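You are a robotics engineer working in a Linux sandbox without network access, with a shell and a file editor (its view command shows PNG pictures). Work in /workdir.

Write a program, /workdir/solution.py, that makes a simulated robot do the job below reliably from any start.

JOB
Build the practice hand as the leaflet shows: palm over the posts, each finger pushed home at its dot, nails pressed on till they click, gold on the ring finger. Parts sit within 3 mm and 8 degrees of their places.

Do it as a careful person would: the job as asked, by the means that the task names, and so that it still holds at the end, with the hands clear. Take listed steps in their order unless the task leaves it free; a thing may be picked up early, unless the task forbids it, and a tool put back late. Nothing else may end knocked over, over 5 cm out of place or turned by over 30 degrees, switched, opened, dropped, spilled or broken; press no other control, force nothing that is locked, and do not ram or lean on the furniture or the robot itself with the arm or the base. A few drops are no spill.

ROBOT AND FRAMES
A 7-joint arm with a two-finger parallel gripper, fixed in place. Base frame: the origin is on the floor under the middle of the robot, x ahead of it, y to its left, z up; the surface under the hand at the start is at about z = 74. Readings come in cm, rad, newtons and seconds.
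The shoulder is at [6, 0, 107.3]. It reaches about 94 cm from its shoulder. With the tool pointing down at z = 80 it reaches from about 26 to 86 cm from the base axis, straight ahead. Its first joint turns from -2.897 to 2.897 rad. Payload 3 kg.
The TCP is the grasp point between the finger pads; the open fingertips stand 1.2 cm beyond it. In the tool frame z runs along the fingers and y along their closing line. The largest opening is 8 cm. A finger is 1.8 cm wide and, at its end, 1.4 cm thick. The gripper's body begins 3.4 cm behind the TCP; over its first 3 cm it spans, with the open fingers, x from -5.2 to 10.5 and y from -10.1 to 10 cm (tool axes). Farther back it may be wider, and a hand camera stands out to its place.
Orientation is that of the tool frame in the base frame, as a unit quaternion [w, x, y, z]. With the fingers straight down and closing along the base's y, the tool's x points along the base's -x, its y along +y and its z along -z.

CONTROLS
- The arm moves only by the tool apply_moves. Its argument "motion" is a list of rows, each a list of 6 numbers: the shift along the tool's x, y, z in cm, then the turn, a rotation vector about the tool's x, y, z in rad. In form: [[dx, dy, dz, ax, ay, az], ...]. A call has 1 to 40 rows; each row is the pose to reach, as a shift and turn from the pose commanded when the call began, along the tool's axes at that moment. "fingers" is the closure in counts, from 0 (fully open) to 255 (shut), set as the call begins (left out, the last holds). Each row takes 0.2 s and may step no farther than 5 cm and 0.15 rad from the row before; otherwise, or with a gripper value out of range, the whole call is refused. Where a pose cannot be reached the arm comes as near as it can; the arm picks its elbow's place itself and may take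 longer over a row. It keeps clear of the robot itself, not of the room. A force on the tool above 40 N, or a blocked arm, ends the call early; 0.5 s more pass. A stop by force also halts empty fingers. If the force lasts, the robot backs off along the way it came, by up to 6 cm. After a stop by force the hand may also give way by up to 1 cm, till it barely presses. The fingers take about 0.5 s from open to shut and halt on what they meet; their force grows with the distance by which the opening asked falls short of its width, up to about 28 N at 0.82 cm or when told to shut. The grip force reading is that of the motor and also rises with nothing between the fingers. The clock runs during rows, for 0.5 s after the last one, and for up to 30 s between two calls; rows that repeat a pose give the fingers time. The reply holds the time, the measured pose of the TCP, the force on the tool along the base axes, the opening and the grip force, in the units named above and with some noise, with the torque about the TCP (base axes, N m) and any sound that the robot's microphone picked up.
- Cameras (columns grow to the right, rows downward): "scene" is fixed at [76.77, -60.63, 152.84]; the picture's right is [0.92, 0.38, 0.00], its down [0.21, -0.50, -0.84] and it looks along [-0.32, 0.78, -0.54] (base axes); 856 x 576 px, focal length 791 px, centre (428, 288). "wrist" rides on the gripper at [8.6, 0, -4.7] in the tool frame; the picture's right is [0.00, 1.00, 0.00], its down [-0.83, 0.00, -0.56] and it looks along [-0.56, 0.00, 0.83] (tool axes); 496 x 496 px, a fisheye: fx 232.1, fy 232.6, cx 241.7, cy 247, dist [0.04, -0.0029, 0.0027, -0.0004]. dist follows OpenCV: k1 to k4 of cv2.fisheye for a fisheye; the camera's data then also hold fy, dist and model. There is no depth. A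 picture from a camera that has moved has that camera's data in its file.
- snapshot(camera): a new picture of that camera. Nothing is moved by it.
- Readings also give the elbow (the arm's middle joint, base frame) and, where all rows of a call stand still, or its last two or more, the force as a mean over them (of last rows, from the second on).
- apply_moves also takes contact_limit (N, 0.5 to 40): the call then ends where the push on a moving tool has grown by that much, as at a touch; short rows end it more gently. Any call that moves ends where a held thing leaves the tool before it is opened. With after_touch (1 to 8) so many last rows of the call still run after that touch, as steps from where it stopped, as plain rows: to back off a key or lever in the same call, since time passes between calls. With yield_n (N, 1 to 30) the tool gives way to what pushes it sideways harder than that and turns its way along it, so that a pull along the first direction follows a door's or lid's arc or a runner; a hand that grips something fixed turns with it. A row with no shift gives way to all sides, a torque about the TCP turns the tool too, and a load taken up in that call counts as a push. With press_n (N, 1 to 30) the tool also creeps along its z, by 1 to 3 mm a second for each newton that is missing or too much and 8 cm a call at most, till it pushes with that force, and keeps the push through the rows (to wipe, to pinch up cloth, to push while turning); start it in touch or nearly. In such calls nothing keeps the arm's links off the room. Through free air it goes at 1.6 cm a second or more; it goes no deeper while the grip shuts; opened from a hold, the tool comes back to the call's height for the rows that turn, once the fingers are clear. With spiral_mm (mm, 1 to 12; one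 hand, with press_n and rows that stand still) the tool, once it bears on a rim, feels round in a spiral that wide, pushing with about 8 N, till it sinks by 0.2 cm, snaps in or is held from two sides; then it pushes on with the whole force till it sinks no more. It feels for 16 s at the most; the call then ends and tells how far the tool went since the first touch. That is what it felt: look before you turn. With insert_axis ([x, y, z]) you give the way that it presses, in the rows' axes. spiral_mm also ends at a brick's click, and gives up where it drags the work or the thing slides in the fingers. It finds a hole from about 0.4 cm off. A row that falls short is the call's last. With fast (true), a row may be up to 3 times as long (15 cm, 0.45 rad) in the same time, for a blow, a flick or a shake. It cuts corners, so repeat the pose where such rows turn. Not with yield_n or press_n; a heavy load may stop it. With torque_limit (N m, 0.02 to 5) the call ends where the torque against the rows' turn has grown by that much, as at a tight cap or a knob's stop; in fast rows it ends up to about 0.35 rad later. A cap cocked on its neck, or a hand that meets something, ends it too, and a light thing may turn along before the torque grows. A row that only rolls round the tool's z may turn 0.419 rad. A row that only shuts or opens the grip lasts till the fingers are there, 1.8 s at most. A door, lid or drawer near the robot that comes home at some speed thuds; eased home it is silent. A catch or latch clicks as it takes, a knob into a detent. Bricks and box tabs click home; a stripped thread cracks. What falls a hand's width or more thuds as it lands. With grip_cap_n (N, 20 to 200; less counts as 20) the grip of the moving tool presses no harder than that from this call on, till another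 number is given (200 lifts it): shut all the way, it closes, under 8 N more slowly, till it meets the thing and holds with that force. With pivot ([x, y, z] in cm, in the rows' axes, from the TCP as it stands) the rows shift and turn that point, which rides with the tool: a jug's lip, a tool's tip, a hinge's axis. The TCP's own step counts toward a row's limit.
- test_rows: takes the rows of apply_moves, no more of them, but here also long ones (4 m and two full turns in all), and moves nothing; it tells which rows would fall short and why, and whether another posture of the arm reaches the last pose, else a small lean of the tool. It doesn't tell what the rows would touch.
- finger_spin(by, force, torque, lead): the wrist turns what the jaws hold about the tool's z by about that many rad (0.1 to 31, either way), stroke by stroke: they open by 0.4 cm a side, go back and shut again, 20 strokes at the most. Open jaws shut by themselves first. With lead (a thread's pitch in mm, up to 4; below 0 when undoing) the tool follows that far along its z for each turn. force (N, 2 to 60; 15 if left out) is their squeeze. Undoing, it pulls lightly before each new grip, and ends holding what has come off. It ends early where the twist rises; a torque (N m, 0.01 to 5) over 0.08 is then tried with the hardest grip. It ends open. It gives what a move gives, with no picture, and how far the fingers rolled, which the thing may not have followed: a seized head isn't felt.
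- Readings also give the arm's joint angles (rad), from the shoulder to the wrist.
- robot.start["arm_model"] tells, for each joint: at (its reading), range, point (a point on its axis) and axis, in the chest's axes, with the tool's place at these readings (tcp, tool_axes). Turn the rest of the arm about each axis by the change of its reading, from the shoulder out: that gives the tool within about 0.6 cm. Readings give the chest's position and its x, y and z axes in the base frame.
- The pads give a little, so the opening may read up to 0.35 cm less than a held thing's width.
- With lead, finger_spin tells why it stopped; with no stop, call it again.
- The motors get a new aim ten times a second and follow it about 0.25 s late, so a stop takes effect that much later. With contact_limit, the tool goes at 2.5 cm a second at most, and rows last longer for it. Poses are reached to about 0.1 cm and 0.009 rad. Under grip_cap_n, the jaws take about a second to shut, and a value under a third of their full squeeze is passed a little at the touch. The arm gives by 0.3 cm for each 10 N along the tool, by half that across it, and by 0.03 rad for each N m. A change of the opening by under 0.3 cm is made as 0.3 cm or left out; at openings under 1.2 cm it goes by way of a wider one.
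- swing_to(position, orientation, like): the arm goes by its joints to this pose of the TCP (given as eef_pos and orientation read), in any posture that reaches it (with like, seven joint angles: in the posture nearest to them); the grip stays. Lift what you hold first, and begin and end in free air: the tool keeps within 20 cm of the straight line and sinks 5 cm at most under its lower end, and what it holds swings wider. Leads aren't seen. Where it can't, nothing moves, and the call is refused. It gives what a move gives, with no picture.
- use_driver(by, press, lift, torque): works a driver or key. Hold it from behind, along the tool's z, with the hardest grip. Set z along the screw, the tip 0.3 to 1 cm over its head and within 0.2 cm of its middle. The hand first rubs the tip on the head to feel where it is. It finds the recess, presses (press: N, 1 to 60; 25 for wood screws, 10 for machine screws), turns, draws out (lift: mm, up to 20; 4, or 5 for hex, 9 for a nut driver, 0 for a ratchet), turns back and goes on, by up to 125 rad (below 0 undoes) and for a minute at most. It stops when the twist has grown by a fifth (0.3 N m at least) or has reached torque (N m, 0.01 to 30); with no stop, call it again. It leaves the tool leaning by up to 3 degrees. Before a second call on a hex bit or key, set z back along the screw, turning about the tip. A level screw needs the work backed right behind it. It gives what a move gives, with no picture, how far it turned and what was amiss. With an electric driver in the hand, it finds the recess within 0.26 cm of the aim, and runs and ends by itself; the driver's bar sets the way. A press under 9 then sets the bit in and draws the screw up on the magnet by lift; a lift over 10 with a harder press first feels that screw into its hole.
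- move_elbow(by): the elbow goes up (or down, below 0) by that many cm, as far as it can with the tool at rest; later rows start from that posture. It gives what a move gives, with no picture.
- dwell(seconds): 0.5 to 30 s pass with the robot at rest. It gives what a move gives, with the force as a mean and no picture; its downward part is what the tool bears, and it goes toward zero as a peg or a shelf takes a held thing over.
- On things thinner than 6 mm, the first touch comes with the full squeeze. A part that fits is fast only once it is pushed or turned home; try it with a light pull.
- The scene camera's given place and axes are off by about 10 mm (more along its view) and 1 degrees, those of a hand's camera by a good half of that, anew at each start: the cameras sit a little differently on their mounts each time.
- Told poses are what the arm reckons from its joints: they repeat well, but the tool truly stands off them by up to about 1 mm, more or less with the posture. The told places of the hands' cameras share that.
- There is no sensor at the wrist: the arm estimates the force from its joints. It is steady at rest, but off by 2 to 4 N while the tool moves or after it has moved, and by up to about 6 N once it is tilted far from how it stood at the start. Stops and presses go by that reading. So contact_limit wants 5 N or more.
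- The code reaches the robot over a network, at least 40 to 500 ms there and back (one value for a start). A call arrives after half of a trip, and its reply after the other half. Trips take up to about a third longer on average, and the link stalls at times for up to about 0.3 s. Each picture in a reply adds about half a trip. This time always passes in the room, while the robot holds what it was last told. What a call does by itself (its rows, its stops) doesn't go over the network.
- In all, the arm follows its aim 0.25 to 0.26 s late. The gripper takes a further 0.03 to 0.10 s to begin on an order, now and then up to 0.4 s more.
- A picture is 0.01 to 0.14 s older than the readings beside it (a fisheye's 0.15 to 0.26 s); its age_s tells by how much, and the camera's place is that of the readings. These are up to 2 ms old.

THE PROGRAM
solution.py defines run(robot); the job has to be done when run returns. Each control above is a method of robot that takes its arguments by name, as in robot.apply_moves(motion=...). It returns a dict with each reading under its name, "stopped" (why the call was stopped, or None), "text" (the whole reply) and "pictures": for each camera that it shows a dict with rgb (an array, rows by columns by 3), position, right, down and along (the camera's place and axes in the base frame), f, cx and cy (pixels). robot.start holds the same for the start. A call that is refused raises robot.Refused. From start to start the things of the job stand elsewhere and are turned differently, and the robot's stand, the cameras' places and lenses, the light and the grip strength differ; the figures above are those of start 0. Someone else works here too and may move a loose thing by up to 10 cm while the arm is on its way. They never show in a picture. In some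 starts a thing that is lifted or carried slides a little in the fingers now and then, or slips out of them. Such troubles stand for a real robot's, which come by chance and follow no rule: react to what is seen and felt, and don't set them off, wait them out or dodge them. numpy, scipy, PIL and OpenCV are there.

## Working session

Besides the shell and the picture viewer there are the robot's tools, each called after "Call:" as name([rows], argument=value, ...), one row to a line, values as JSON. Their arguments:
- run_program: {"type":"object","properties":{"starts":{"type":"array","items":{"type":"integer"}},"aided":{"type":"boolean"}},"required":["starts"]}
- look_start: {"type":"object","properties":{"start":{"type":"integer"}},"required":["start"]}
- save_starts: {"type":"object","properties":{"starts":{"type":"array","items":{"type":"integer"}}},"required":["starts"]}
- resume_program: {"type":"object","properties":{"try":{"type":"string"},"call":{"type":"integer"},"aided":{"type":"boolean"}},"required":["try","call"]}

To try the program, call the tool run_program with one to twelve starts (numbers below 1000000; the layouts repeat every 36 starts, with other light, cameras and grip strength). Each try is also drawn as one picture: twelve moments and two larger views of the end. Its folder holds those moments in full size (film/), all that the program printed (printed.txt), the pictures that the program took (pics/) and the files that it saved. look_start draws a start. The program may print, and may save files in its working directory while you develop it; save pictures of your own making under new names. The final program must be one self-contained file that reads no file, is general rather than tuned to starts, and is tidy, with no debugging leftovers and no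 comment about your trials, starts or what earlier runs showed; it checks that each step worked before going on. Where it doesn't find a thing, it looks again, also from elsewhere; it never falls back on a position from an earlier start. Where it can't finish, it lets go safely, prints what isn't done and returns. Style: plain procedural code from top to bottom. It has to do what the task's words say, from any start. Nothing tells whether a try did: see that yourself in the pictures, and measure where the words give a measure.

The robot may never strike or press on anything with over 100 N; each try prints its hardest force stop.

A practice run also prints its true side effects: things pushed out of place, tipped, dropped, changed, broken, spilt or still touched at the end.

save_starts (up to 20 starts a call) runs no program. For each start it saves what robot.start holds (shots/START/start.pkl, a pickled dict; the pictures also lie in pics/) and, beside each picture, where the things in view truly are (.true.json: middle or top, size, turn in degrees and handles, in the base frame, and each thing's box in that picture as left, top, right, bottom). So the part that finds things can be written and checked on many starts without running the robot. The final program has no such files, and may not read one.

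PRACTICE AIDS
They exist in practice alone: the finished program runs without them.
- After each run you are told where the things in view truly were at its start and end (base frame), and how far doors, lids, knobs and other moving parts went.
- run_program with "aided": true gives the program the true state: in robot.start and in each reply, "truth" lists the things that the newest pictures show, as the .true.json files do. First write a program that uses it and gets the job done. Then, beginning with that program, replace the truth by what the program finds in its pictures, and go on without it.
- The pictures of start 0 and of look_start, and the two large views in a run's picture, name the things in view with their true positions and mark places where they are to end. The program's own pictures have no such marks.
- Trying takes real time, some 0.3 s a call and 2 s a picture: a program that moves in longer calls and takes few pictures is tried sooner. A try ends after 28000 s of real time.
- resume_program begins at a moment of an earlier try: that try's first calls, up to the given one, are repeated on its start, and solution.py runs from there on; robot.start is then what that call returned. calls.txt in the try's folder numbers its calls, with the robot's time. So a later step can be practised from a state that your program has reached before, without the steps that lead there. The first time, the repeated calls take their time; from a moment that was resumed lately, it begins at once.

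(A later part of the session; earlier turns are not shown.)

```bash
cd /workdir && cat src/p3_vision.py
```

```text
# ---------------------------------------------------------------- cameras

def told_pose(picture):
    left, _, right = np.linalg.svd(np.c_[picture['right'], picture['down'], picture['along']])
    pose = frame(*picture['position'])
    pose[:3, :3] = left @ right
    return pose


def make_view(picture, tool, gains):
    """A picture, smoothed and white-balanced, with its lens and the pose of the tool."""
    image = cv2.GaussianBlur(np.asarray(picture['rgb'], np.float32), (0, 0), 0.6) * np.float32(gains)
    lens = {key: picture[key] for key in ('f', 'fy', 'cx', 'cy', 'dist')}
    return dict(image=image, lens=lens, tool=tool)


def look(bot):
    picture = bot['robot'].snapshot(camera='wrist')['pictures']['wrist']
    view = make_view(picture, told_pose(picture) @ inv(bot['told_mount']), bot['gains'])
    view['opening'] = bot['reply']['width']
    return view


def camera_of(bot, view):
    return view['tool'] @ bot['mount']


def project(lens, points):
    """Pixels of points that are given in the camera's frame."""
    x, y, z = points[..., 0], points[..., 1], points[..., 2]
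    radius = np.hypot(x, y) + 1e-9
    angle = np.arctan2(radius, z)
    scale = angle * np.polyval(np.r_[lens['dist'][::-1], 1.0], np.minimum(angle, 1.5) ** 2) / radius
    return np.stack([lens['cx'] + lens['f'] * scale * x, lens['cy'] + lens['fy'] * scale * y], -1)


def in_sight(bot, view, points):
    """Which points (in the camera's frame) are in the picture and not behind the gripper."""
    pixels = project(view['lens'], points)
    rows, columns = view['image'].shape[:2]
    seen = (pixels[..., 0] > 3) & (pixels[..., 0] < columns - 4) & (pixels[..., 1] > 3) & (pixels[..., 1] < rows - 4)
    seen &= points[..., 2] > np.cos(1.04) * norm(points, axis=-1)
    eye = bot['mount'][:3, 3]
    ray = points @ bot['mount'][:3, :3].T
    forward = np.maximum(-ray[..., 0], 1e-6)
    beyond = forward > eye[0] - 1.0
    height = eye[2] + ray[..., 2] * (eye[0] - 1.0) / forward
    side = np.abs(eye[1] + ray[..., 1] * np.minimum((eye[0] + 1.0) / forward, 1.0))
    jaw = beyond & (height < FINGERTIP + 0.3) & (side > view['opening'] / 2 - 0.15)
    body = beyond & (ray[..., 2] < 0.3 * forward)
    return seen & ~jaw & ~body


def sample(image, pixels, method=cv2.INTER_LINEAR):
    return cv2.remap(image, pixels.astype(np.float32), None, method)


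def top_view(bot, view, plane, half, cell, allowed=None):
    """The picture laid on a square of a frame's xy plane, and which of its cells are seen and allowed."""
    steps = cell * np.arange(-round(half / cell), round(half / cell) + 1)
    x, y = np.meshgrid(steps, steps)
    cells = apply(plane, np.stack([x, y, 0 * x], -1))
    points = apply(inv(camera_of(bot, view)), cells)
    seen = in_sight(bot, view, points)
    if allowed:
        seen[seen] = allowed(cells[seen])
    return sample(view['image'], project(view['lens'], points)), seen


# ---------------------------------------------------------------- colours

def chroma(colours):
    """Log red/green and log green/blue, which shade leaves alone."""
    logs = np.log(np.maximum(colours, 0) + 12)
    return logs[..., 0] - logs[..., 1], logs[..., 1] - logs[..., 2]


def ramp(values, low, high):
    return np.clip((values - low) / (high - low), 0, 1)


def contrast(colours, kind):
    """A measure that is higher inside a patch of this kind than around it."""
    if kind in FINGERS:
        hue = np.radians(FINGERS[kind]['hue'])
        red, yellow = chroma(colours)
        return float(np.cos(hue)) * red + float(np.sin(hue)) * yellow
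    if kind == 'brass':
        red, yellow = chroma(colours)
        return 0.3 * red + yellow
    weights = {'hole': (-0.4, -0.4, -0.2), 'white': (0.2, 0.3, 0.5), 'red': (1.0, -1.2, 0.0),
               'gold': (0.3, 0.9, -1.5), 'skin': (1.0, 0.2, -1.0)}[kind]
    return colours @ np.float32(weights) / 100


def spot(values, radius):
    """The mean over a disc less the mean over a ring around it; the radius is in cells."""
    size = int(np.ceil(1.7 * radius))
    distance = np.hypot(*np.mgrid[-size:size + 1, -size:size + 1]) / radius
    disc, ring = distance < 0.9, (distance > 1.1) & (distance <= 1.7)
    return cv2.filter2D(values, -1, np.float32(disc / disc.sum() - ring / ring.sum()))


def closed(values, radius):
    """Fills the dips that a disc of this radius, in cells, does not fit into."""
    return cv2.morphologyEx(values, cv2.MORPH_CLOSE, cv2.getStructuringElement(cv2.MORPH_ELLIPSE, (2 * round(radius) + 1,) * 2))


def likeness(colours, kind, cell):
    """How much each cell of a top view looks like this kind of thing, from 0 to 1."""
    red, yellow = chroma(colours)
    light = colours.mean(-1)
    if kind in FINGERS:
        red, yellow = spot(red, 0.32 / cell), spot(yellow, 0.32 / cell)
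        off = wrap(np.arctan2(yellow, red) - np.radians(FINGERS[kind]['hue']))
        return ramp(np.hypot(red, yellow), 0.06, 0.3) * ramp(np.abs(off), 0.55, 0.3)
    if kind == 'hole':
        filled = closed(colours, 0.4 / cell)
        depth = np.log((filled.mean(-1) + 12) / (light + 12))
        return cv2.dilate(ramp(depth, 0.2, 0.5) * likeness(filled, 'skin', cell), np.ones((3, 3)))
    if kind == 'skin':
        warmth = np.minimum(red, yellow) / (1 - 0.45 * ramp(light, 120, 200))
        skin = ramp(warmth, 0.05, 0.12) * ramp(np.maximum(red, yellow), 0.7, 0.55) * ramp(light, 30, 55)
        glare = closed(skin, 0.7 / cell) * ramp(light, 160, 200)
        return np.maximum(skin, glare)
    if kind == 'white':
        return ramp(light, 60, 130) * ramp(red, 0.2, 0.12)
    if kind == 'stand':
        return ramp(red - yellow, 0.06, 0.2) * ramp(light, 130, 90) * ramp(red, 0.55, 0.4)
    if kind == 'brass':
        return ramp(yellow, 0.05, 0.45) * ramp(red, 0.0, 0.15)
    if kind == 'red':
        return ramp(red, 0.55, 0.9) * ramp(yellow, 0.35, 0.15)
    return ramp(yellow, 0.4, 0.65) * ramp(red, 0.5, 0.35) * ramp(light, 35, 55)


# ---------------------------------------------------------------- finding things roughly

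def spread(kind, weight, points):
    """Probes for one kind of colour; a negative weight asks for its absence."""
    return [(kind, x, y, weight / len(points)) for x, y in points]


def lattice(xs, ys):
    return [(x, y) for x in xs for y in ys]


def find(bot, view, model, guess, within, turn=np.pi, cell=0.1, allowed=None):
    """Looks for a level thing within a distance and an angle of a guess. Gives its pose and a score up to 1.

    The model's groups of probes must all agree. Only cells that suit its very first probe are tried.
    """
    first, x0, y0, _ = model['probes'][0][0]
    anchor = frame(x0, y0, model['centre'][2])
    plane = levelled(guess) @ anchor
    extent = max(np.hypot(x - x0, y - y0) for group in model['probes'] for _, x, y, _ in group)
    margin, size = int(extent / cell) + 2, int(round(within / cell))
    colours, seen = top_view(bot, view, plane, (size + margin) * cell, cell, allowed)
    maps = {kind: cv2.GaussianBlur(np.float32(likeness(colours, kind, cell) * seen), (0, 0), 1.0)
            for kind in {probe[0] for group in model['probes'] for probe in group}}
    rows, columns = np.nonzero(maps[first][margin:-margin, margin:-margin] > 0.15)
    rows, columns = rows[:, None], columns[:, None]
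    yaws = np.linspace(-turn, turn, 2 * int(turn * extent / (2.5 * cell)) + 3)
    cos, sin = np.cos(yaws), np.sin(yaws)
    scores = np.ones((len(rows), len(yaws)), np.float32)
    for group in model['probes']:
        total = sum(np.float32(weight) * maps[kind][rows + margin + np.rint(((x - x0) * sin + (y - y0) * cos) / cell).astype(int),
                                                    columns + margin + np.rint(((x - x0) * cos - (y - y0) * sin) / cell).astype(int)]
                    for kind, x, y, weight in group)
        scores *= np.maximum(total, 0) / sum(max(probe[3], 0) for probe in group)
    xs, ys, yaws = np.broadcast_arrays((columns - size) * cell, (rows - size) * cell, yaws)
    good = scores > 0.1
    if not good.any():
        return guess, 0.0
    xs, ys, yaws, scores = xs[good], ys[good], yaws[good], scores[good]
    best = np.argmax(scores)
    turns = wrap(yaws - yaws[best])
    weights = ramp(scores / scores[best], 0.9, 1) * (np.hypot(xs - xs[best], ys - ys[best]) < 6 * cell) * (np.abs(turns) < 0.4)
    x, y, more = (np.average(values, weights=weights) for values in (xs, ys, turns))
    return plane @ frame(x, y, 0, yaws[best] + more) @ inv(anchor), float(scores[best])


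# ---------------------------------------------------------------- measuring things by their outlines

def outline(points, spacing):
    """Evenly spaced points on the outline of a convex cloud, seen from the origin, and steps along it."""
    ahead = points.mean(0) / norm(points.mean(0))
    across = np.cross([0.0, 1.0, 0.0], ahead)
    flat = np.c_[points @ across, points @ np.cross(ahead, across)] / (norm(across) * points @ ahead)[:, None]
    first = cv2.convexHull(np.float32(100 * flat), returnPoints=False)[:, 0]
    second = np.roll(first, -1)
    lengths = np.r_[0, np.cumsum(norm(flat[second] - flat[first], axis=1))]
    count = max(12, int(lengths[-1] / spacing))
    places = (np.arange(count) + 0.5) * lengths[-1] / count
    side = np.searchsorted(lengths, places) - 1
    steps = points[second[side]] - points[first[side]]
    return points[first[side]] + steps * ((places - lengths[side]) / np.diff(lengths)[side])[:, None], steps


def trace(bot, view, pose, patch, reach):
    """Searches the picture across the outline of a patch for its edge, up to reach pixels either way."""
    to_camera = inv(camera_of(bot, view)) @ pose
    cloud = apply(to_camera, patch['points'])
    if cloud[:, 2].min() < 1.0:
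        return None
    points, steps = outline(cloud, 1.6 / view['lens']['f'])
    pixels = project(view['lens'], points)
    tangents = project(view['lens'], points + 0.01 * steps) - pixels
    normals = np.c_[tangents[:, 1], -tangents[:, 0]] / (norm(tangents, axis=1, keepdims=True) + 1e-12)
    normals *= np.sign(np.sum(normals * (pixels - pixels.mean(0))))
    own = apply(inv(to_camera), points)
    usable = in_sight(bot, view, points)
    if patch.get('whole') and usable.mean() < 0.9:
        return None
    if 'keep' in patch:
        usable &= patch['keep'](own, inv(to_camera)[:3, 3])
    if usable.sum() < 6:
        return None
    own, pixels, normals = own[usable], pixels[usable], normals[usable]
    offsets = np.arange(-reach - 1.5, reach + 1.6, 0.25)
    colours = sample(view['image'], pixels[:, None] + normals[:, None] * offsets[:, None], cv2.INTER_CUBIC)
    fall = -4 * gaussian_filter1d(contrast(colours, patch['kind']), 2.5, axis=1, order=1, mode='nearest')
    peak = np.argmax(fall[:, 5:-5], axis=1) + 5
    before, top, after = (fall[np.arange(len(peak)), peak + shift] for shift in (-1, 0, 1))
    offset = offsets[peak] + 0.25 * np.clip(0.5 * (before - after) / np.minimum(before - 2 * top + after, -1e-9), -1, 1)
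    sharp = (top >= before) & (top >= after) & (top > max(0.3 * np.percentile(top, 75), 0.015))
    return dict(view=view, patch=patch, points=own[sharp], normals=normals[sharp], sought=len(own),
                edges=(pixels + normals * offset[:, None])[sharp])


def misfit(edge, to_camera):
    """How far the model's outline lies outside the traced edge, in pixels."""
    gaps = np.sum((project(edge['view']['lens'], apply(to_camera, edge['points'])) - edge['edges']) * edge['normals'], 1)
    return gaps - gaps.mean() if edge['patch'].get('whole') and len(gaps) else gaps


def solve(residuals, play, softness):
    """Robust Gauss-Newton from zero; play holds each parameter's likely size, 0 for a fixed one."""
    play = np.asarray(play, float)
    free = np.flatnonzero(play)
    values = np.zeros(len(play))
    for _ in range(5):
        errors = residuals(values)
        slopes = np.stack([(residuals(values + 1e-4 * np.eye(len(play))[k]) - errors) / 1e-4 for k in free], 1)
        weighted = slopes.T / (1 + (errors / softness) ** 2)
        stiffness = 1 / play[free] ** 2
        values[free] -= np.linalg.solve(weighted @ slopes + np.diag(stiffness), weighted @ errors + stiffness * values[free])
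    return values


def measure(bot, views, model, pose, play, reaches=(4, 2.5, 1.5)):
    """Fits a model's outlines to the views. Gives the pose, the share of outline found, and the edges."""
    centre = frame(*model['centre'])
    for reach in reaches:
        edges = [trace(bot, view, pose, patch, reach) for view in views for patch in model['patches']]
        edges = [edge for edge in edges if edge]
        if sum(len(edge['points']) for edge in edges) < 12:
            return pose, 0.0, []
        cameras = [inv(camera_of(bot, edge['view'])) for edge in edges]

        def residuals(values):
            moved = pose @ centre @ twist(values) @ inv(centre)
            return np.concatenate([misfit(edge, camera @ moved) for edge, camera in zip(edges, cameras)])

        pose = pose @ centre @ twist(solve(residuals, play, max(0.5, reach / 3))) @ inv(centre)
    found = sum(np.sum(np.abs(misfit(edge, camera @ pose)) < 1.0) for edge, camera in zip(edges, cameras))
    return pose, found / sum(edge['sought'] for edge in edges), edges


LYING = (1, 1, 0, 0, 0, 0.2)                 # the play of a thing on a known surface
LEVEL = (1, 1, 0.5, 0, 0, 0.2)               # ... of a level thing at any height
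LOOSE = (1, 1, 0.5, 0.2, 0.2, 0.2)
SLIDING = (1, 0, 0.5, 0, 0.2, 0)             # ... of a thing between the pads


# ---------------------------------------------------------------- what the things look like

def circle(x, y, z, radius):
    angles = np.linspace(0, 2 * np.pi, 24, endpoint=False)
    return np.c_[x + radius * np.cos(angles), y + radius * np.sin(angles), z + 0 * angles]


def dot_patch(name, x, y, z):
    dome = [circle(x, y, z + 0.1 * np.sin(angle), 0.32 * np.cos(angle)) for angle in (0, 0.5, 0.9, 1.3)]
    return dict(kind=name, points=np.concatenate(dome), whole=True)


def cuff_edges(points, eye):
    """The edges of the cuff's top that stand against the background, short of its corners."""
    half = np.array(CUFF[:2]) / 2
    near_edge = np.abs(points[:, :2]) > half - 0.25
    side_hidden = np.sign(points[:, :2]) * eye[:2] < half
    return np.any(near_edge & side_hidden & (np.abs(points[:, :2]) > half - 1e-3), axis=1) & ~np.all(near_edge, axis=1)


def palm_model():
    dots = [dot_patch(name, *finger['knuckle']) for name, finger in FINGERS.items()]
    top = np.array([(x * CUFF[0] / 2, y * CUFF[1] / 2, CUFF[2]) for x, y in lattice((-1, 1), (-1, 1))])
    probes = [spread('skin', 1, [(-6.6, 0), (-5.6, -3.6)] + lattice((-8.2, -5), (-2, 0, 2)))
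              + spread('white', 1, lattice((-2, 0, 2), (-1.6, 1.6)))
              + spread('skin', -1, lattice((-2, 0, 2), (-1.6, 1.6)) + [(-12.3, 0), (-8.8, -5.4), (-6, 5), (-3, -5.5)]),
              [('skin', -6.6, 0, 1.0)] + [(name, *finger['knuckle'][:2], 1.0) for name, finger in FINGERS.items()]]
    return dict(centre=(-5, 0, 2.1), probes=probes, patches=dots + [dict(kind='white', points=top, keep=cuff_edges)])


def held_palm_model():
    """The palm as it hangs in the jaws, where the holes in its cuff show dark."""
    holes = [dict(kind='hole', points=circle(x, 0, CUFF[2], 0.44), whole=True) for x in (-POST_PITCH / 2, POST_PITCH / 2)]
    return dict(centre=(-1.2, 0, 1.8), patches=palm_model()['patches'] + holes)


def finger_model(name):
    length = FINGERS[name]['length']
    along = np.linspace(-1.7, 1.7 - length, 4)
    probes = [[(name, -DOT_INSET, 0, 1.0)], [('hole', HOLE_INSET - length, 0, 1.0), ('skin', -length / 2, 0, 0.4)],
              spread('skin', 1, lattice(along, (-0.25, 0.25)) + [(0.4 - length, 0)])
              + spread('skin', -0.5, lattice(along, (-1.7, 1.7)) + [(-length - 1.2, 0)])]
    hole = dict(kind='hole', points=circle(HOLE_INSET - length, 0, HOLE_HEIGHT, 0.19), whole=True)
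    return dict(centre=(-length / 2, 0, 1.4), probes=probes, patches=[dot_patch(name, -DOT_INSET, 0, DOT_HEIGHT), hole])


def rolled_finger_model(name):
    """A finger on its side or its back, of which only the shape shows."""
    length = FINGERS[name]['length']
    along = np.linspace(-0.7, 0.7 - length, 6)
    probes = (spread('skin', 1, [(-length / 2, 0)] + lattice(along, (-0.35, 0.35)))
              + spread('skin', -0.7, lattice(along, (-1.4, 1.4))) + spread('skin', -0.3, [(0.7, 0), (-0.7 - length, 0)]))
    return dict(centre=(-length / 2, 0, 0.8), probes=[probes])


def nail_model(colour):
    arch = np.linspace(0, np.pi, 11)
    shell = [np.c_[x + 0 * arch, half * np.cos(arch), 0.02 + (top - 0.02) * np.sin(arch)] for x, half, top in NAIL_SECTIONS]
    rim = [[(x, 0.9 * half, -0.06), (x, -0.9 * half, -0.06)] for x, half, _ in NAIL_SECTIONS]
    inside = [(x, side * (half - 0.15)) for x, half, _ in NAIL_SECTIONS[2:9] for side in (-1, 1)] + [(0.55, 0), (-1.75, 0)]
    outside = [(x, side * (half + 0.25)) for x, half, _ in NAIL_SECTIONS[1:10] for side in (-1, 1)] + [(1.05, 0), (-2.25, 0)]
    return dict(centre=(-0.6, 0, 0.2), probes=[spread(colour, 1, [(-0.6, 0)] + inside) + spread(colour, -1, outside)],
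                patches=[dict(kind=colour, points=np.concatenate(shell + rim))])


def rolled_nail_model(colour):
    """A nail on its edge, of which only a sliver shows."""
    around = lattice((-1.3, -0.6, 0.1), (-0.9, 0.9)) + [(-2.2, 0), (1.0, 0)]
    probes = [spread(colour, 1, lattice(xs, [0])) for xs in ((-0.6, -0.85, -0.35), (-1.2, -1.45), (0.0, 0.25))]
    return dict(centre=(-0.6, 0, 0.2), probes=[probes[0] + spread(colour, -1, around)] + probes[1:])


def posts_model():
    """The two posts, in the frame that the palm will have on them."""
    places = (-POST_PITCH / 2, POST_PITCH / 2)
    patches = [dict(kind='brass', points=np.concatenate([circle(x, 0, 0.15, 0.36), circle(x, 0, POST_HEIGHT - 0.45, 0.36),
                                                         circle(x, 0, POST_HEIGHT - 0.1, 0.25)])) for x in places]
    probes = [spread('brass', 1, [(x + shift, 0) for shift in (0, -0.5, 0.5)]) + spread('brass', -0.5, [(x, -1.0), (x, 1.0)])
              for x in places]
    return dict(centre=(0, 0, POST_HEIGHT / 2), probes=probes, patches=patches)


def stand_model():
    x, y = STAND_SIZE[0] / 2, STAND_SIZE[1] / 2
    spots = np.linspace(-0.8, 0.8, 5)

    def rim(out):
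        return lattice((-x - out, x + out), y * spots) + lattice(x * spots, (-y - out, y + out))

    probes = [spread('stand', 0.5, [(-6.0, -9.0)] + rim(-5)) + spread('stand', 1, rim(-0.8)) + spread('stand', -1, rim(1.2))]
    return dict(centre=(0, 0, 0), probes=probes)


def model_of(name):
    if name == 'palm':
        return palm_model()
    return finger_model(name) if name in FINGERS else nail_model(name.split()[0])


def rolled_model_of(name):
    return rolled_finger_model(name) if name in FINGERS else rolled_nail_model(name.split()[0])


def seat_of(name):
    """Where a finger belongs, in the palm's frame."""
    finger = FINGERS[name]
    return frame(*finger['knuckle'][:2], 0, np.radians(finger['angle'])) @ frame(-KNUCKLE_INSET)


def bed_of(name):
    """Where a nail belongs, in its finger's frame."""
    return frame(HOLE_INSET - FINGERS[name]['length'], 0, HOLE_HEIGHT)
```

```bash
cd /workdir && cat src/p4_setup.py
```

```text
# ---------------------------------------------------------------- looking around

def viewpoint(bot, point, heading, distance, slant=0.1, roll=0.0):
    """A tool pose whose camera sees a point from a distance and a slant, or as nearly so as the arm can."""
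    sight = frame(yaw=heading) @ twist([0, 0, 0, roll, 0, 0])
    eye = np.asarray(point) - distance * apply(sight, [np.sin(slant), 0, -np.cos(slant)])
    towards = np.array([np.cos(bearing(bot, point)), np.sin(bearing(bot, point)), 0.0])
    for pull, more_pitch in sorted(lattice(range(-15, 40), range(0, 41, 5)), key=lambda way: abs(way[0]) + way[1] / 6):
        pose = tool_at((0, 0, 0), heading, np.radians(more_pitch) + min(slant - 0.35, 0), roll)
        pose[:3, 3] = eye - pull * towards - pose[:3, :3] @ bot['told_mount'][:3, 3]
        pose = raised(pose, max(0.0, TABLE + 5.5 - apply(pose, GRIPPER)[:, 2].min()))
        seen = apply(inv(pose @ bot['told_mount']), point)
        if seen[2] > np.cos(0.62) * norm(seen) and usable(bot, pose) and spare_reach(bot, pose) > 1.5:
            return pose
    raise Trouble('there is no place to look from')


def look_at(bot, point, distance, slant=0.1, roll=0.0, heading=None):
    heading = bearing(bot, point) if heading is None else heading
    travel(bot, viewpoint(bot, point, heading, distance, slant, roll), fingers=255 if bot['holding'] else 0)
    return look(bot)


def on_stand(bot, points, margin=0.0):
    return np.all(np.abs(apply(inv(bot['stand']), points)[..., :2]) < np.array(STAND_SIZE[:2]) / 2 + margin, axis=-1)


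def surface_under(bot, point):
    return TABLE + (STAND_SIZE[2] if on_stand(bot, point) else BOARD)


def resting_at(bot, name, point):
    """A guess for a part that lies loose at a point."""
    height = TABLE + BOARD + HOLDER_HEIGHT - 0.3 if name in NAILS else surface_under(bot, point)
    return frame(point[0], point[1], height)


def unclaimed(bot, view, parts):
    """Tells which points in a view show neither the leaflet, nor ground that is out of reach, nor one of these parts."""
    eye = camera_of(bot, view)[:3, 3]

    def allowed(points):
        x, y, _ = apply(inv(bot['stand']), points).T
        free = (x < LEAFLET_FOOT + 1) | (y < LEAFLET_ENDS[0]) | (y > LEAFLET_ENDS[1])
        rays = (points - eye) / (points - eye)[:, 2:]
        for name, pose in parts.items():
            x, y, _ = apply(inv(pose), eye + rays * (apply(pose, model_of(name)['centre'])[2] - eye[2])).T
            if name in NAILS:
                free &= np.hypot((x + 0.6) / 1.8, y / 1.15) > 1
            elif name in FINGERS:
                free &= np.hypot(x - np.clip(x, 0.5 - FINGERS[name]['length'], -0.5), y) > 1.1
            else:
                free &= np.hypot(x + 6.5, y + 0.3) > 4.8
        return free & (norm(points[:, :2] - bot['shoulder'][:2], axis=1) < 100)

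    return allowed


def look_alikes(bot, name):
    """The known parts that could be mistaken for this one; the palm has dots like a finger's."""
    kin = NAILS if name in NAILS else ['palm']
    return {other: pose for other, pose in bot['parts'].items() if other != name and other in kin}


def find_part(bot, view, name, guess, within, turn=np.pi):
    return find(bot, view, model_of(name), guess, within, turn, allowed=unclaimed(bot, view, look_alikes(bot, name)))


def find_rolled(bot, view, name, guess, within):
    """Looks for a finger that lies on its side or back, or for a nail on its edge, leaving out the parts that look alike."""
    parts = look_alikes(bot, name)
    for other in FINGERS if name in FINGERS else ():
        pose, score = find_part(bot, view, other, guess, within + 9)
        if other != name and (score > 0.5 or other in bot['parts']):
            parts[other] = pose if score > 0.5 else bot['parts'][other]
    return find(bot, view, rolled_model_of(name), guess, within, cell=0.15 if name in FINGERS else 0.1,
                allowed=unclaimed(bot, view, parts))


def search(bot, names, near=None):
    """Looks over the table, beginning near a point, until it has a rough pose for each of these parts."""
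    places = [(0, -28), (0, 32), (-4, 0), (2, 18), (-18, -20), (-18, 24), (-22, 0), (-6, -46), (-8, 48), (14, -34), (14, 42)]
    spots = [apply(bot['stand'], (x, y, 0)) for x, y in places]
    scores = dict.fromkeys(names, 0.3)
    for name in names:
        bot['parts'].pop(name, None)
    for spot in spots if near is None else [near] + spots:
        wanted = [name for name in names if scores[name] < 0.55]
        if not wanted:
            break
        view = look_at(bot, spot, 22)
        for name in wanted:
            guess = resting_at(bot, name, spot) @ frame(*-np.array(model_of(name)['centre']) * (1, 1, 0))
            pose, score = find_part(bot, view, name, guess, 17)
            if score < 0.4 and names == [name] != ['palm']:
                pose, score = max((pose, score), find_rolled(bot, view, name, guess, 17), key=lambda found: found[1])
            print('   search', name, round(score, 2), pp(pose))  #D
            if score > scores[name]:
                scores[name], bot['parts'][name] = score, pose


def crossing(bot, views, model, poses):
    """The pose at the height where two views agree about the middle of a thing."""
    points = [apply(pose, model['centre']) for pose in poses]
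    rays = [point - camera_of(bot, view)[:3, 3] for point, view in zip(points, views)]
    slopes = [ray / ray[2] for ray in rays]
    spreading = slopes[0] - slopes[1]
    rise = np.clip((points[1] - points[0]) @ spreading / (spreading @ spreading + 1e-3), -2.5, 2.5)
    turn = wrap(yaw_of(poses[1]) - yaw_of(poses[0]))
    yaw = yaw_of(poses[0]) + 0.5 * (turn if abs(turn) < np.pi / 2 else wrap(turn + np.pi))
    return frame(*0.5 * (points[0] + points[1] + rise * (slopes[0] + slopes[1])), yaw) @ inv(frame(*model['centre']))


def grounded(pose, height=0.0):
    """A pose that is put at a height over the table, a board or the stand, if it is about there."""
    levels = TABLE + height + np.array([0.0, BOARD, STAND_SIZE[2]])
    level = levels[np.argmin(np.abs(levels - pose[2, 3]))]
    return at_height(pose, level) if abs(level - pose[2, 3]) < 0.4 else pose


def fit_part(bot, views, name, guess):
    """The pose, at any slope, of a part that shows its marks or its outline near a guess in both views, or None."""
    model = model_of(name)
    clearest, _ = max((find_part(bot, view, name, guess, 3) for view in views), key=lambda found: found[1])
    poses, scores = zip(*(find_part(bot, view, name, clearest, 2, 0.5) for view in views))
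    print('   inspect', name, np.round(scores, 2), pp(poses[0]))  #D
    if min(scores) < 0.15 or sum(scores) < 0.7:
        return None
    centre, play = frame(*model['centre']), (1, 1, 0.5, 0, 0.2, 0.2) if name in FINGERS else LOOSE
    guesses = [crossing(bot, views, model, poses) @ centre @ frame(yaw=turn) @ inv(centre)
               for turn in ((0, np.pi) if name in NAILS else (0,))]
    pose, share, _ = max((measure(bot, views, model, pose, play, (5, 3, 2, 1.5)) for pose in guesses), key=lambda fit: fit[1])
    print('   loose fit', round(share, 2), pp(pose))  #D
    return pose if share > 0.55 else None


def fit_rolled(bot, views, name, guess):
    """The level pose of a part that lies rolled over near a guess in both views, or None."""
    model = rolled_model_of(name)
    poses, scores = zip(*(find_rolled(bot, view, name, guess, 3) for view in views))
    pose, centre = crossing(bot, views, model, poses), frame(*model['centre'])
    print('   rolled', name, np.round(scores, 2), pp(pose))  #D
    if min(scores) < 0.45 or not TABLE - 0.6 < pose[2, 3] < TABLE + 4.5:
        return None
    backwards = abs(wrap(yaw_of(pose) - yaw_of(bot['stand']))) > np.pi / 2
    return grounded(pose @ centre @ frame(yaw=np.pi * backwards) @ inv(centre))


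def pin_shows(bot, views, name, pose):
    """Whether a nail lies on its back, where its pale pin makes a round gap in its colour in both views."""
    gaps = [-spot(np.float32(likeness(top_view(bot, view, levelled(pose) @ frame(z=0.5), 0.8, 0.05)[0], name.split()[0], 0.05)), 4)
            for view in views]
    print('   pin shows', np.minimum(*gaps)[11:-11, 11:-11].max().round(2))  #D
    return np.minimum(*gaps)[11:-11, 11:-11].max() > 0.4


def inspect(bot, name):
    """Measures a part from two sides, and notes if it lies the wrong way up. Tells whether it is about where it was."""
    model, guess = model_of(name), bot['parts'][name]
    centre = frame(*model['centre'])
    views = [look_at(bot, (guess @ centre)[:3, 3], 17 if name == 'palm' else 13, 0.2, roll) for roll in (-0.3, 0.3)]
    pose = fit_part(bot, views, name, guess)
    upset = name != 'palm' if pose is None else name in NAILS and pin_shows(bot, views, name, pose)
    if pose is None and upset:
        pose = fit_rolled(bot, views, name, guess)
    if pose is None or not unclaimed(bot, views[0], look_alikes(bot, name))((pose @ centre)[None, :3, 3])[0]:
        return False

    def refit(slope):
        return measure(bot, views, model, levelled(pose @ centre) @ twist([0, 0, 0, 0, -slope, 0]) @ inv(centre), LEVEL, (3, 2, 1.5))[0]

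    in_holder = abs(pose[2, 3] - TABLE - BOARD - HOLDER_HEIGHT) < 0.4 and not on_stand(bot, pose[:3, 3])
    if upset:
        pose = levelled(pose @ centre) @ inv(centre)
    elif name in NAILS and not in_holder and abs(pose[2, 0] - NAIL_DROOP) < 0.2:
        pose = grounded(refit(NAIL_DROOP), PIN_LENGTH)
    elif tilt_of(pose) < (0.04 if name == 'palm' else 0.12 if name in FINGERS else 0.2):
        pose = refit(0.0)
    print('   inspected', name, 'UPSET' if upset else '', pp(pose), versus(name, pose))  #D
    bot['parts'][name], bot['views'][name], bot['upset'][name] = pose, views, upset
    return True


def locate(bot, name):
    """Measures a part where it was last known to be, and searches for it if it is not there."""
    near = None
    for _ in range(3):
        if name in bot['parts']:
            if inspect(bot, name):
                return bot['parts'][name]
            near = apply(bot['parts'][name], model_of(name)['centre'])
        search(bot, [name], near)
    raise Lost('the %s is not to be found' % name)


# ---------------------------------------------------------------- getting ready

def connect(robot):
    """The program's state: the last readings, the arm's measures, the camera's mount and the parts' poses."""
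    start, arm = robot.start, robot.start['arm_model']
    shoulder, elbow, wrist = (np.array(arm['point'][k]) for k in (1, 3, 5))
    axis = np.array(arm['tool_axes'][2])
    hand = np.array(arm['tcp']) - wrist
    bot = dict(robot=robot, gains=np.ones(3), clicks=0, parts={}, views={}, upset={}, blocked=[],
               clicks_before=Counter(), attempts=Counter(), holding=None, holders=[],
               shoulder=shoulder + start['chest position'], arm_length=norm(elbow - shoulder) + norm(wrist - elbow),
               hand_length=abs(hand @ axis), wrist_offset=norm(np.cross(hand, axis)))
    take_readings(bot, start)
    bot['told_mount'] = inv(bot['tool']) @ told_pose(start['pictures']['wrist'])
    bot['mount'], bot['aim'] = bot['told_mount'], bot['tool']
    return bot


def white_balance(bot, view, plane):
    """Makes the table top grey in this view and in all later ones; it is the commonest colour around."""
    colours, seen = top_view(bot, view, plane, 40, 0.5)
    light = colours[seen].mean(1)
    typical = np.median(colours[seen][light > 0.7 * np.percentile(light, 70)], axis=0)
    view['image'] *= typical.mean() / typical
    bot['gains'] = bot['gains'] * typical.mean() / typical


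def find_stand(bot):
    """Looks for the stand from high up: where the room's camera is aimed, then farther and farther to both sides."""
    def glance(direction):
        ahead = frame(*bot['shoulder'][:2], 0, direction)
        go(bot, raised(bot['aim'], max(0.0, TABLE + 33 - bot['aim'][2, 3])),
           ahead @ tool_at((42, 0, TABLE + 33), 0), fingers=0)
        view, guess = look(bot), ahead @ frame(58, 0, TABLE + STAND_SIZE[2])
        white_balance(bot, view, guess)
        pose, score = find(bot, view, stand_model(), guess, 45, np.pi / 4, 0.5)
        print('stand', round(score, 2), pp(pose), versus('stand', pose))  #D
        return pose, score

    eye, along = told_pose(bot['robot'].start['pictures']['scene'])[:3, [3, 2]].T
    first = bearing(bot, eye + along * (TABLE - eye[2]) / along[2])
    for turn in (0, -0.5, 0.5, -1.1, 1.1):
        rough, score = glance(np.clip(first + turn, -1.9, 1.9))
        if score > 0.4:
            pose, score = glance(bearing(bot, rough[:3, 3]))
            if score > 0.55 and norm(pose[:3, 3] - rough[:3, 3]) < 4:
                bot['stand'] = pose
                return
    raise Trouble('the stand is not to be found')


def calibrate(bot):
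    """Finds how the camera really sits on the hand, from views of the palm from many sides."""
    search(bot, ['palm'])
    if 'palm' not in bot['parts']:
        raise Trouble('the palm is not to be found')
    model, palm = palm_model(), bot['parts']['palm']
    middle = apply(palm, model['centre'])
    traced = []
    for turn, distance, slant, roll in [(0, 16, 10, 20), (0, 16, 10, -20), (0, 16, -8, 0), (0, 15, 40, 0),
                                        (-60, 16, 20, 0), (0, 22, 30, 0), (60, 16, 20, 0), (120, 17, 20, 0)]:
        view = look_at(bot, middle, distance, np.radians(slant), np.radians(roll), bearing(bot, middle) + np.radians(turn))
        pose, score = find(bot, view, model, palm, 3.5, 0.15)
        pose, share, edges = measure(bot, [view], model, pose, LOOSE, (6, 4, 2.5, 1.5))
        print('calib', turn, round(score, 2), round(share, 2), pp(pose))  #D
        if score > 0.4 and share > 0.55:
            traced.append(edges)
    if len(traced) < 5:
        raise Trouble('the palm was not seen well enough to calibrate the camera')

    def misfits(values):
        mount, pose = bot['told_mount'] @ twist(values[:6]), palm @ twist(values[6:])
        return [np.concatenate([misfit(edge, inv(edge['view']['tool'] @ mount) @ pose) for edge in edges]) for edges in traced]

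    play = [0.5] * 3 + [0.012] * 3 + [2, 2, 1, 0.1, 0.1, 0.2]
    values = solve(lambda values: np.concatenate(misfits(values)), play, 20.0)
    values += solve(lambda more: np.concatenate(misfits(values + more)), play, 1.0)
    print('mount', values[:6].round(4), 'rms', np.round([np.median(np.abs(gaps)) for gaps in misfits(values)], 2))  #D
    if max(np.median(np.abs(gaps)) for gaps in misfits(values)) > 0.8:
        raise Trouble('the views of the palm do not agree')
    bot['mount'], bot['parts']['palm'] = bot['told_mount'] @ twist(values[:6]), palm @ twist(values[6:])
```

```bash
cd /workdir && cat src/p5_handling.py src/p6_recovery.py
```

```text
# ---------------------------------------------------------------- taking hold and putting down

def grips_for(name):
    """The ways to hold a part so that it can be put in its place."""
    for backwards, degrees in lattice((0, 1), range(-39, 16, 3)):
        heading, pitch = np.pi * backwards, np.radians(degrees)
        lean = np.sin(pitch) * (-1 if backwards else 1)
        cost = abs(degrees) / 10 + 2 * backwards
        if name == 'palm':
            if degrees > -30:
                yield Grip(tool_at((-1.2, 0, 2.3), heading, pitch), FULL_OPENING, cost + 3 * backwards)
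        elif name in FINGERS:
            length, middle = FINGERS[name]['length'], -0.3 - FINGERS[name]['length'] / 2
            places = [(middle, 0), (2.0 - length, 0), (-1.8, 0), (1.0 - length, -2.6), (-1.0, 2.6)]
            for (x, slide), roll in lattice(places, (0.0, -0.2, 0.2)):
                yield Grip(tips_at((x, 0, 0.35 + 0.8 * abs(lean) + 0.5 * abs(roll)), heading, pitch, roll), FINGERS[name]['width'] + 1.1,
                           cost + 0.5 * abs(x - middle) + 15 * abs(roll) + 2 * abs(slide), slide=slide)
        else:
            for turn in np.radians(np.arange(-30, 31, 5)):
                yield Grip(tips_at((-0.2 + lean, 0, -0.17 + 0.6 * abs(lean)), heading, pitch), 2.8, cost + 7 * abs(turn), turn)


def spine_of(name, pose):
    """Points along the middle of a finger or a nail."""
    return apply(pose, [(x, 0, 0) for x in (np.linspace(0.7 - FINGERS[name]['length'], -0.7, 10) if name in FINGERS else (0, -1))])


def lifted_clear(bot, name, pose, opening):
    """Raises a grip as far as needed for the jaws to stay above the stand's edge, and not to catch a finger along with a nail."""
    corners = apply(pose, [(x * JAW[0] / 2, y * (opening / 2 + JAW[1]), FINGERTIP) for x, y in lattice((-1, 1), (-1, 1))])
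    floors = [corners[:, 2].min()]
    if bot['parts'][name][2, 3] < TABLE + STAND_SIZE[2] - 0.3 and on_stand(bot, corners, 0.3).any():
        floors.append(TABLE + STAND_SIZE[2] + 0.05)
    for finger in FINGERS if name in NAILS else ():
        x, y, _ = np.abs(apply(inv(levelled(pose @ frame(z=FINGERTIP))), spine_of(finger, bot['parts'][finger]))).T
        if np.any((x < JAW[0] / 2 + 0.6) & (y < opening / 2 + JAW[1] + 0.6)):
            floors.append(bot['parts'][finger][2, 3] + HOLE_HEIGHT - 0.2)
    return raised(pose, max(floors) - floors[0])


def hindrance(bot, name, pose, opening):
    """A cost for bringing the open jaws down at a pose: for what is known to be there, and for having failed there."""
    points, radii = zip(*[(holder, 0.7) for holder in bot['holders']],
                        *[(point, 1.05 if other in FINGERS else 0.7) for other, part in bot['parts'].items()
                          if other not in (name, 'palm') for point in spine_of(other, part)])
    x, y, _ = np.abs(apply(inv(levelled(pose @ frame(z=FINGERTIP))), points)).T
    overlap = radii + np.minimum(JAW[0] / 2 - x, JAW[1] / 2 - np.abs(y - opening / 2 - JAW[1] / 2))
    return 10 * max(0.0, overlap.max()) + sum(12 * np.exp(-norm((pose - tried)[:2] @ (0, 0, FINGERTIP, 1)))
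                                              * np.cos(yaw_of(pose) - yaw_of(tried)) ** 4 for tried in bot['blocked'])


def plan(bot, name, targets, grips=None):
    """The handiest grip that serves both where the part is and at one of the targets, and that target; the first is preferred."""
    part, best = bot['parts'][name], (np.inf, None, None)
    for grip in sorted(grips or grips_for(name), key=lambda grip: grip.cost):
        start = part @ frame(grip.slide, yaw=grip.turn) @ grip.pose
        if grip.cost > best[0] or not usable(bot, start) or apply(start, GRIPPER[:-2])[:, 2].min() < TABLE + STAND_SIZE[2]:
            continue
        lift = lifted_clear(bot, name, start, grip.opening)[2, 3] - start[2, 3]
        cost = grip.cost + hindrance(bot, name, start, grip.opening) + lift * (3 - grip.pose[0, 3] if name in FINGERS else 50)
        cost += 0 if lift == 0 else 20 * abs(start[2, 0]) + 20 * abs(start[2, 1])
        for rank, target in enumerate(targets):
            spare = min(spare_reach(bot, start), spare_reach(bot, target @ grip.pose))
            total = cost + 10 * rank + 2 * max(0.0, 2.5 - spare)
            if total < best[0] and usable(bot, target @ grip.pose):
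                best = total, grip, target
    if best[1] is None:
        raise Trouble('the %s cannot be reached' % name)
    print('   plan', name, 'cost %.1f own %.1f turn %.0f slide %.1f' % (best[0], best[1].cost, np.degrees(best[1].turn), best[1].slide), pp(best[1].pose), [t is best[2] for t in targets])  #D
    return best[1:]


def confirm(bot, name):
    """A last look at a part from above its grip. Refines its pose, or reports that it has moved."""
    model, known, view = model_of(name), bot['parts'][name], look(bot)
    pose, share, _ = measure(bot, [view], model, known, LYING, (7, 4, 2.5, 1.5))
    shift = norm(apply(pose, model['centre']) - apply(known, model['centre']))
    print('   confirm', name, round(share, 2), pp(inv(known) @ pose))  #D
    if share < 0.45 or shift > 0.5:
        raise Trouble('the %s is not where it was' % name)
    bot['parts'][name] = measure(bot, bot['views'][name] + [view], model, known, LEVEL, (2.5, 1.5))[0]
    return bot['parts'][name]


def pick(bot, name, grip):
    """Shuts the jaws on a part that has just been located. Gives its pose in the tool's frame."""
    width, hover, slack = (CUFF[1], 5.0, 0.25) if name == 'palm' else (1.5, 2.4, 0.4) if name in FINGERS else (1.25, 2.0, 0.25)
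    part = bot['parts'][name]
    travel(bot, raised(part @ frame(yaw=grip.turn) @ grip.pose, hover), fingers=counts(max(grip.opening, 3.0)))
    part = (part if bot['upset'].get(name) else confirm(bot, name)) @ frame(yaw=grip.turn)
    entry, end = (lifted_clear(bot, name, part @ frame(slide) @ grip.pose, grip.opening) for slide in (grip.slide, 0))
    go(bot, at_height(entry, bot['aim'][2, 3] - 0.3), step=1.0, fingers=counts(grip.opening))
    if nudge(bot, entry, 8, 0.4) > slack or (grip.slide and nudge(bot, end, 8, 0.3) > slack):
        bot['blocked'].append(entry)
        raise Trouble('the jaws met something on the way down to the %s' % name)
    reached = set_jaws(bot, 0)
    print('   gripped', name, reached, pp(inv(part @ grip.pose) @ bot['tool'] @ TOOL_DOWN))  #D
    if not 0.55 * width < reached < grip.opening - 0.4 or bot['tool'][2, 3] > end[2, 3] + slack + 0.15:
        bot['blocked'].append(entry)
        raise Trouble('the jaws did not get the %s' % name)
    landing = (inv(part) @ bot['tool'])[:3, 3] - grip.pose[:3, 3]
    bot['holding'], bot['blocked'] = name, []
    return inv(frame(landing[0], 0, landing[2]) @ grip.pose)


def carry(bot, name, held, pose):
    """Brings the part in the jaws to a pose, no higher than the hand calls for, and makes sure that it came along."""
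    width, end = bot['reply']['width'], pose @ inv(held)
    posts = apply(bot['stand'], POSTS_ON_STAND + (0,))
    past_posts = name == 'palm' or min(norm(passed[:2, 3] - posts[:2]) for passed in path(bot, bot['aim'], end, 1.0)) < 8.5
    underside = posts[2] + 0.6 + (POST_HEIGHT if past_posts else PALM_HEIGHT)
    height = underside + (PIN_LENGTH if name in NAILS else 0) + end[2, 3] - pose[2, 3]
    try:
        travel(bot, end, step=2.5, height=height)
    finally:
        bot['parts'][name] = at_height(bot['tool'] @ held, resting_at(bot, name, bot['tool'][:3, 3])[2, 3])
    if bot['reply']['width'] < 0.6 * width:
        raise Trouble('the %s slipped out of the jaws' % name)


def palm_in_hand(bot, view, held):
    """Measures how the palm sits in the jaws now."""
    pose = measure(bot, [view], held_palm_model(), view['tool'] @ held, SLIDING, (20, 16, 12, 8, 5))[0]
    pose, share, _ = measure(bot, [view], held_palm_model(), pose, LOOSE)
    print('   in hand palm', round(share, 2), pp(inv(view['tool'] @ held) @ pose))  #D
    return inv(view['tool']) @ pose if share > 0.5 else held


def nail_in_hand(bot, view, name, held, may_be_rolled):
    """Measures how a nail sits in the jaws. Of a roll, only as much is counted as the tool can make up for over the hand."""
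    def fit(roll_play):
        pose, share, _ = measure(bot, [view], model, view['tool'] @ held, (0, 0.06, 0.1, roll_play, 0, 0), (5, 3, 2, 1.5))
        return untwist(inv(view['tool'] @ held) @ pose) * (share > 0.45)

    model = dict(model_of(name), centre=(0, 0, 0))
    _, across, _, roll, _, _ = fit(0.3) if may_be_rolled and abs(fit(0.3)[3]) > 0.25 else fit(0)
    print('   in hand', name, round(across, 2), round(np.degrees(roll)))  #D
    pin_end = frame(0, across + PIN_LENGTH * np.sin(roll), -PIN_LENGTH * np.cos(roll))
    return held @ pin_end @ twist([0, 0, 0, np.clip(roll, -0.28, 0.28), 0, 0]) @ frame(z=PIN_LENGTH)


def let_go(bot, clearance=0.8):
    """Opens the jaws just enough and lifts them clear."""
    bot['holding'] = None
    set_jaws(bot, bot['reply']['width'] + clearance)
    move(bot, raised(bot['tool'], 3.0), step=1.0)


def set_down(bot, name, held, pose):
    """Lowers the part from above a pose until it rests, and lets go. Gives False if something is in the way."""
    if nudge(bot, raised(pose, 0.45) @ inv(held), 6, 0.25) > 0.25:
        go(bot, raised(bot['tool'], 1.0), step=0.5)
        return False
    if nudge(bot, raised(pose, -0.3) @ inv(held), 5, 0.08) < 0.05 and not bot['reply']['stopped']:
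        nudge(bot, at_height(pose, TABLE - 0.2) @ inv(held), 5, 0.1)
    rest = levelled(bot['tool'] @ held)
    bot['parts'][name] = at_height(rest, pose[2, 3]) if abs(rest[2, 3] - pose[2, 3]) < 0.5 else rest
    print('   set down', name, pp(inv(pose) @ bot['tool'] @ held))  #D
    let_go(bot)
    return True


def put(bot, name, held, *places):
    """Sets the part in the jaws down at the first of these places that is free. Tells whether that was the very first."""
    for place in places:
        carry(bot, name, held, raised(place, POST_HEIGHT + 1.0 if name == 'palm' else 2.2))
        if set_down(bot, name, held, place):
            return place is places[0]
    raise Trouble('there is no free place for the %s' % name)


def get_clear(bot):
    """After any trouble: puts down what the jaws still hold, where they are, and lifts them."""
    bot['aim'] = bot['tool']
    if bot['holding'] and bot['reply']['width'] > 0.6:
        nudge(bot, at_height(bot['tool'], TABLE + FINGERTIP), 5, 0.15)
    bot['holding'] = None
    if bot['reply']['grasp_force'] > 5:
        set_jaws(bot, bot['reply']['width'] + 0.8)
    move(bot, raised(bot['tool'], max(1.0, TRAVEL_HEIGHT + 1 - bot['tool'][2, 3])), step=1.5)


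def insist(bot, step, *arguments, tries=6):
    """Repeats a step until it tells that its work is done."""
    reason = 'it did not stay in place'
    for _ in range(tries):
        try:
            lift_elbow(bot)
            if step(bot, *arguments) is not False:
                return
        except Trouble as trouble:
            reason = str(trouble)
            get_clear(bot)
            if isinstance(trouble, Lost):
                break
            print('Trying again:', reason)
    raise Trouble(reason)


# ---------------------------------------------------------------- setting fallen parts right

def roll_over(bot, name):
    """Turns a finger that lies on its side or back by a quarter, by easing it over the edge of the stand."""
    middle = -FINGERS[name]['length'] / 2
    edge = bot['stand'] @ frame(-7.5, -STAND_SIZE[1] / 2)
    grip, place = plan(bot, name, [edge @ frame(-middle, 1.1)])
    put(bot, name, pick(bot, name, grip), place)
    travel(bot, edge @ tips_at((0, 1.1, 2.5), 0), fingers=counts(4.6))
    if nudge(bot, edge @ tips_at((0, 1.1, 0.4), 0), 8, 0.4) > 0.4:
        raise Trouble('the jaws met something beside the %s' % name)
    go(bot, edge @ tips_at((0, 0, 0.4), 0), step=0.5)
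    go(bot, edge @ tips_at((0, -2.2, 0.4), 0), step=0.12, settle=2)
    go(bot, raised(bot['aim'], 3.0), step=1.5)
    bot['parts'][name] = at_height(edge @ frame(-middle, -1.1), TABLE)


def find_bench(bot):
    """The room that the palm leaves on its board, with x pointing away from the nails' holders."""
    row, palm = np.mean(bot['holders'], axis=0), apply(bot['parts']['palm'], (-4.75, -1.2, 0))
    across = np.linalg.svd((bot['holders'] - row)[:, :2])[2][1]
    across = across * np.sign(across @ (palm - row)[:2])
    bench = frame(row[0], row[1], TABLE + BOARD, np.arctan2(across[1], across[0]))
    return min((bench @ frame(7.0, y) for y in (-3.5, 3.5)), key=lambda place: norm(place[:2, 3]))


def places_on_bench(bot):
    """Where a nail can be laid down with its point the way that turning it over calls for."""
    return [bot['bench'] @ frame(0, 0, 0.45, np.pi + turn) for turn in (0, 0.3, -0.3)]


def to_bench(bot, name):
    """Brings a nail that lies badly to the bench, in whichever grip finds room."""
    model, grips = model_of(name), []
    level = levelled(bot['parts'][name] @ frame(*model['centre'])) @ inv(frame(*model['centre']))
    lowest = apply(bot['parts'][name], model['patches'][0]['points'])[:, 2].min()
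    for heading, shift in lattice(np.radians(np.arange(0, 360, 45)), (0, -0.6, 0.6, -0.9, 0.9)):
        slant = abs(np.sin(heading))
        for pitch in (0, -0.25, -0.5):
            tips = frame(-0.5, yaw=heading) @ tips_at((shift, 0, -0.3 + 0.8 * abs(np.sin(pitch))), 0, pitch)
            grips.append(Grip(tips, 2.5 + 1.2 * slant, slant + abs(np.sin(2 * heading)) + 3 * abs(shift) - 10 * pitch))
    bot['parts'][name], bot['upset'][name] = at_height(level, min(level[2, 3], lowest + 0.35)), True
    grip, place = plan(bot, name, places_on_bench(bot), grips)
    put(bot, name, pick(bot, name, grip), place)


def pinch(bot):
    """Shuts the jaws on a nail so lightly that it can swivel between the pads."""
    opening = 1.37
    for _ in range(14):
        set_jaws(bot, opening + 0.5)
        set_jaws(bot, opening)
        force = bot['reply']['grasp_force']
        print('   pinch', round(opening, 3), bot['reply']['width'], force)  #D
        if 0.9 < force < 2.3:
            return
        opening += 0.01 if force > 1.5 else -0.01
    raise Trouble('the jaws did not get the nail')


def turn_over(bot, name):
    """Rights a nail that lies on its back: pinches it, tips its point down, and trails the point along the board till it lies.

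    A pinch that tightens, or a hand that bears down, would drag the board along and ends the attempt.
    """
    nail = at_height(levelled(bot['parts'][name]), TABLE + BOARD)

    def jaws(ahead, height, pitch):
        return nail @ tips_at((-0.7 - ahead, 0, height + JAW[0] / 2 * abs(np.sin(pitch))), np.pi, pitch)

    bot['blocked'].append(jaws(0, 0, 0))
    travel(bot, jaws(0, 2.0, 0.28), fingers=counts(2.8))
    lift_elbow(bot)
    if nudge(bot, jaws(0, 0.07, 0.28), 6, 0.2) > 0.2:
        raise Trouble('the jaws met something on the way down to the %s' % name)
    pinch(bot)
    bot['blocked'] = []
    go(bot, jaws(0, 2.0, 0.28), jaws(-1.5, 2.0, -0.82), jaws(-1.5, 1.0, -0.82), step=0.8)
    for ahead, height, pitch in [(-1.3, 0.55, -0.82), (-0.5, 0.45, -0.82), (0.2, 0.4, -0.82), (0.9, 0.35, -0.82), (1.6, 0.3, -0.82),
                                 (2.0, 0.3, -0.62), (2.4, 0.3, -0.41), (2.8, 0.3, -0.2), (3.2, 0.3, 0.0)]:
        move(bot, jaws(ahead, height, pitch), step=0.12)
        print('   trail', ahead, bot['reply']['width'], bot['reply']['grasp_force'], bot['reply']['force'])  #D
        if bot['reply']['grasp_force'] > 15 or bot['reply']['force'][2] > 10 or bot['reply']['stopped']:
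            break
    let_go(bot, 1.0)
    bot['parts'][name] = nail @ frame(-0.5 - ahead, 0, PIN_LENGTH, np.pi)


def set_nail_right(bot, name):
    along, across, _, turn = offset(bot['parts'][name], places_on_bench(bot)[0])
    if bot['upset'][name] and not bot['blocked'] and np.hypot(along, across) < 2.0 and abs(turn) < 0.5:
        turn_over(bot, name)
    else:
        to_bench(bot, name)
```

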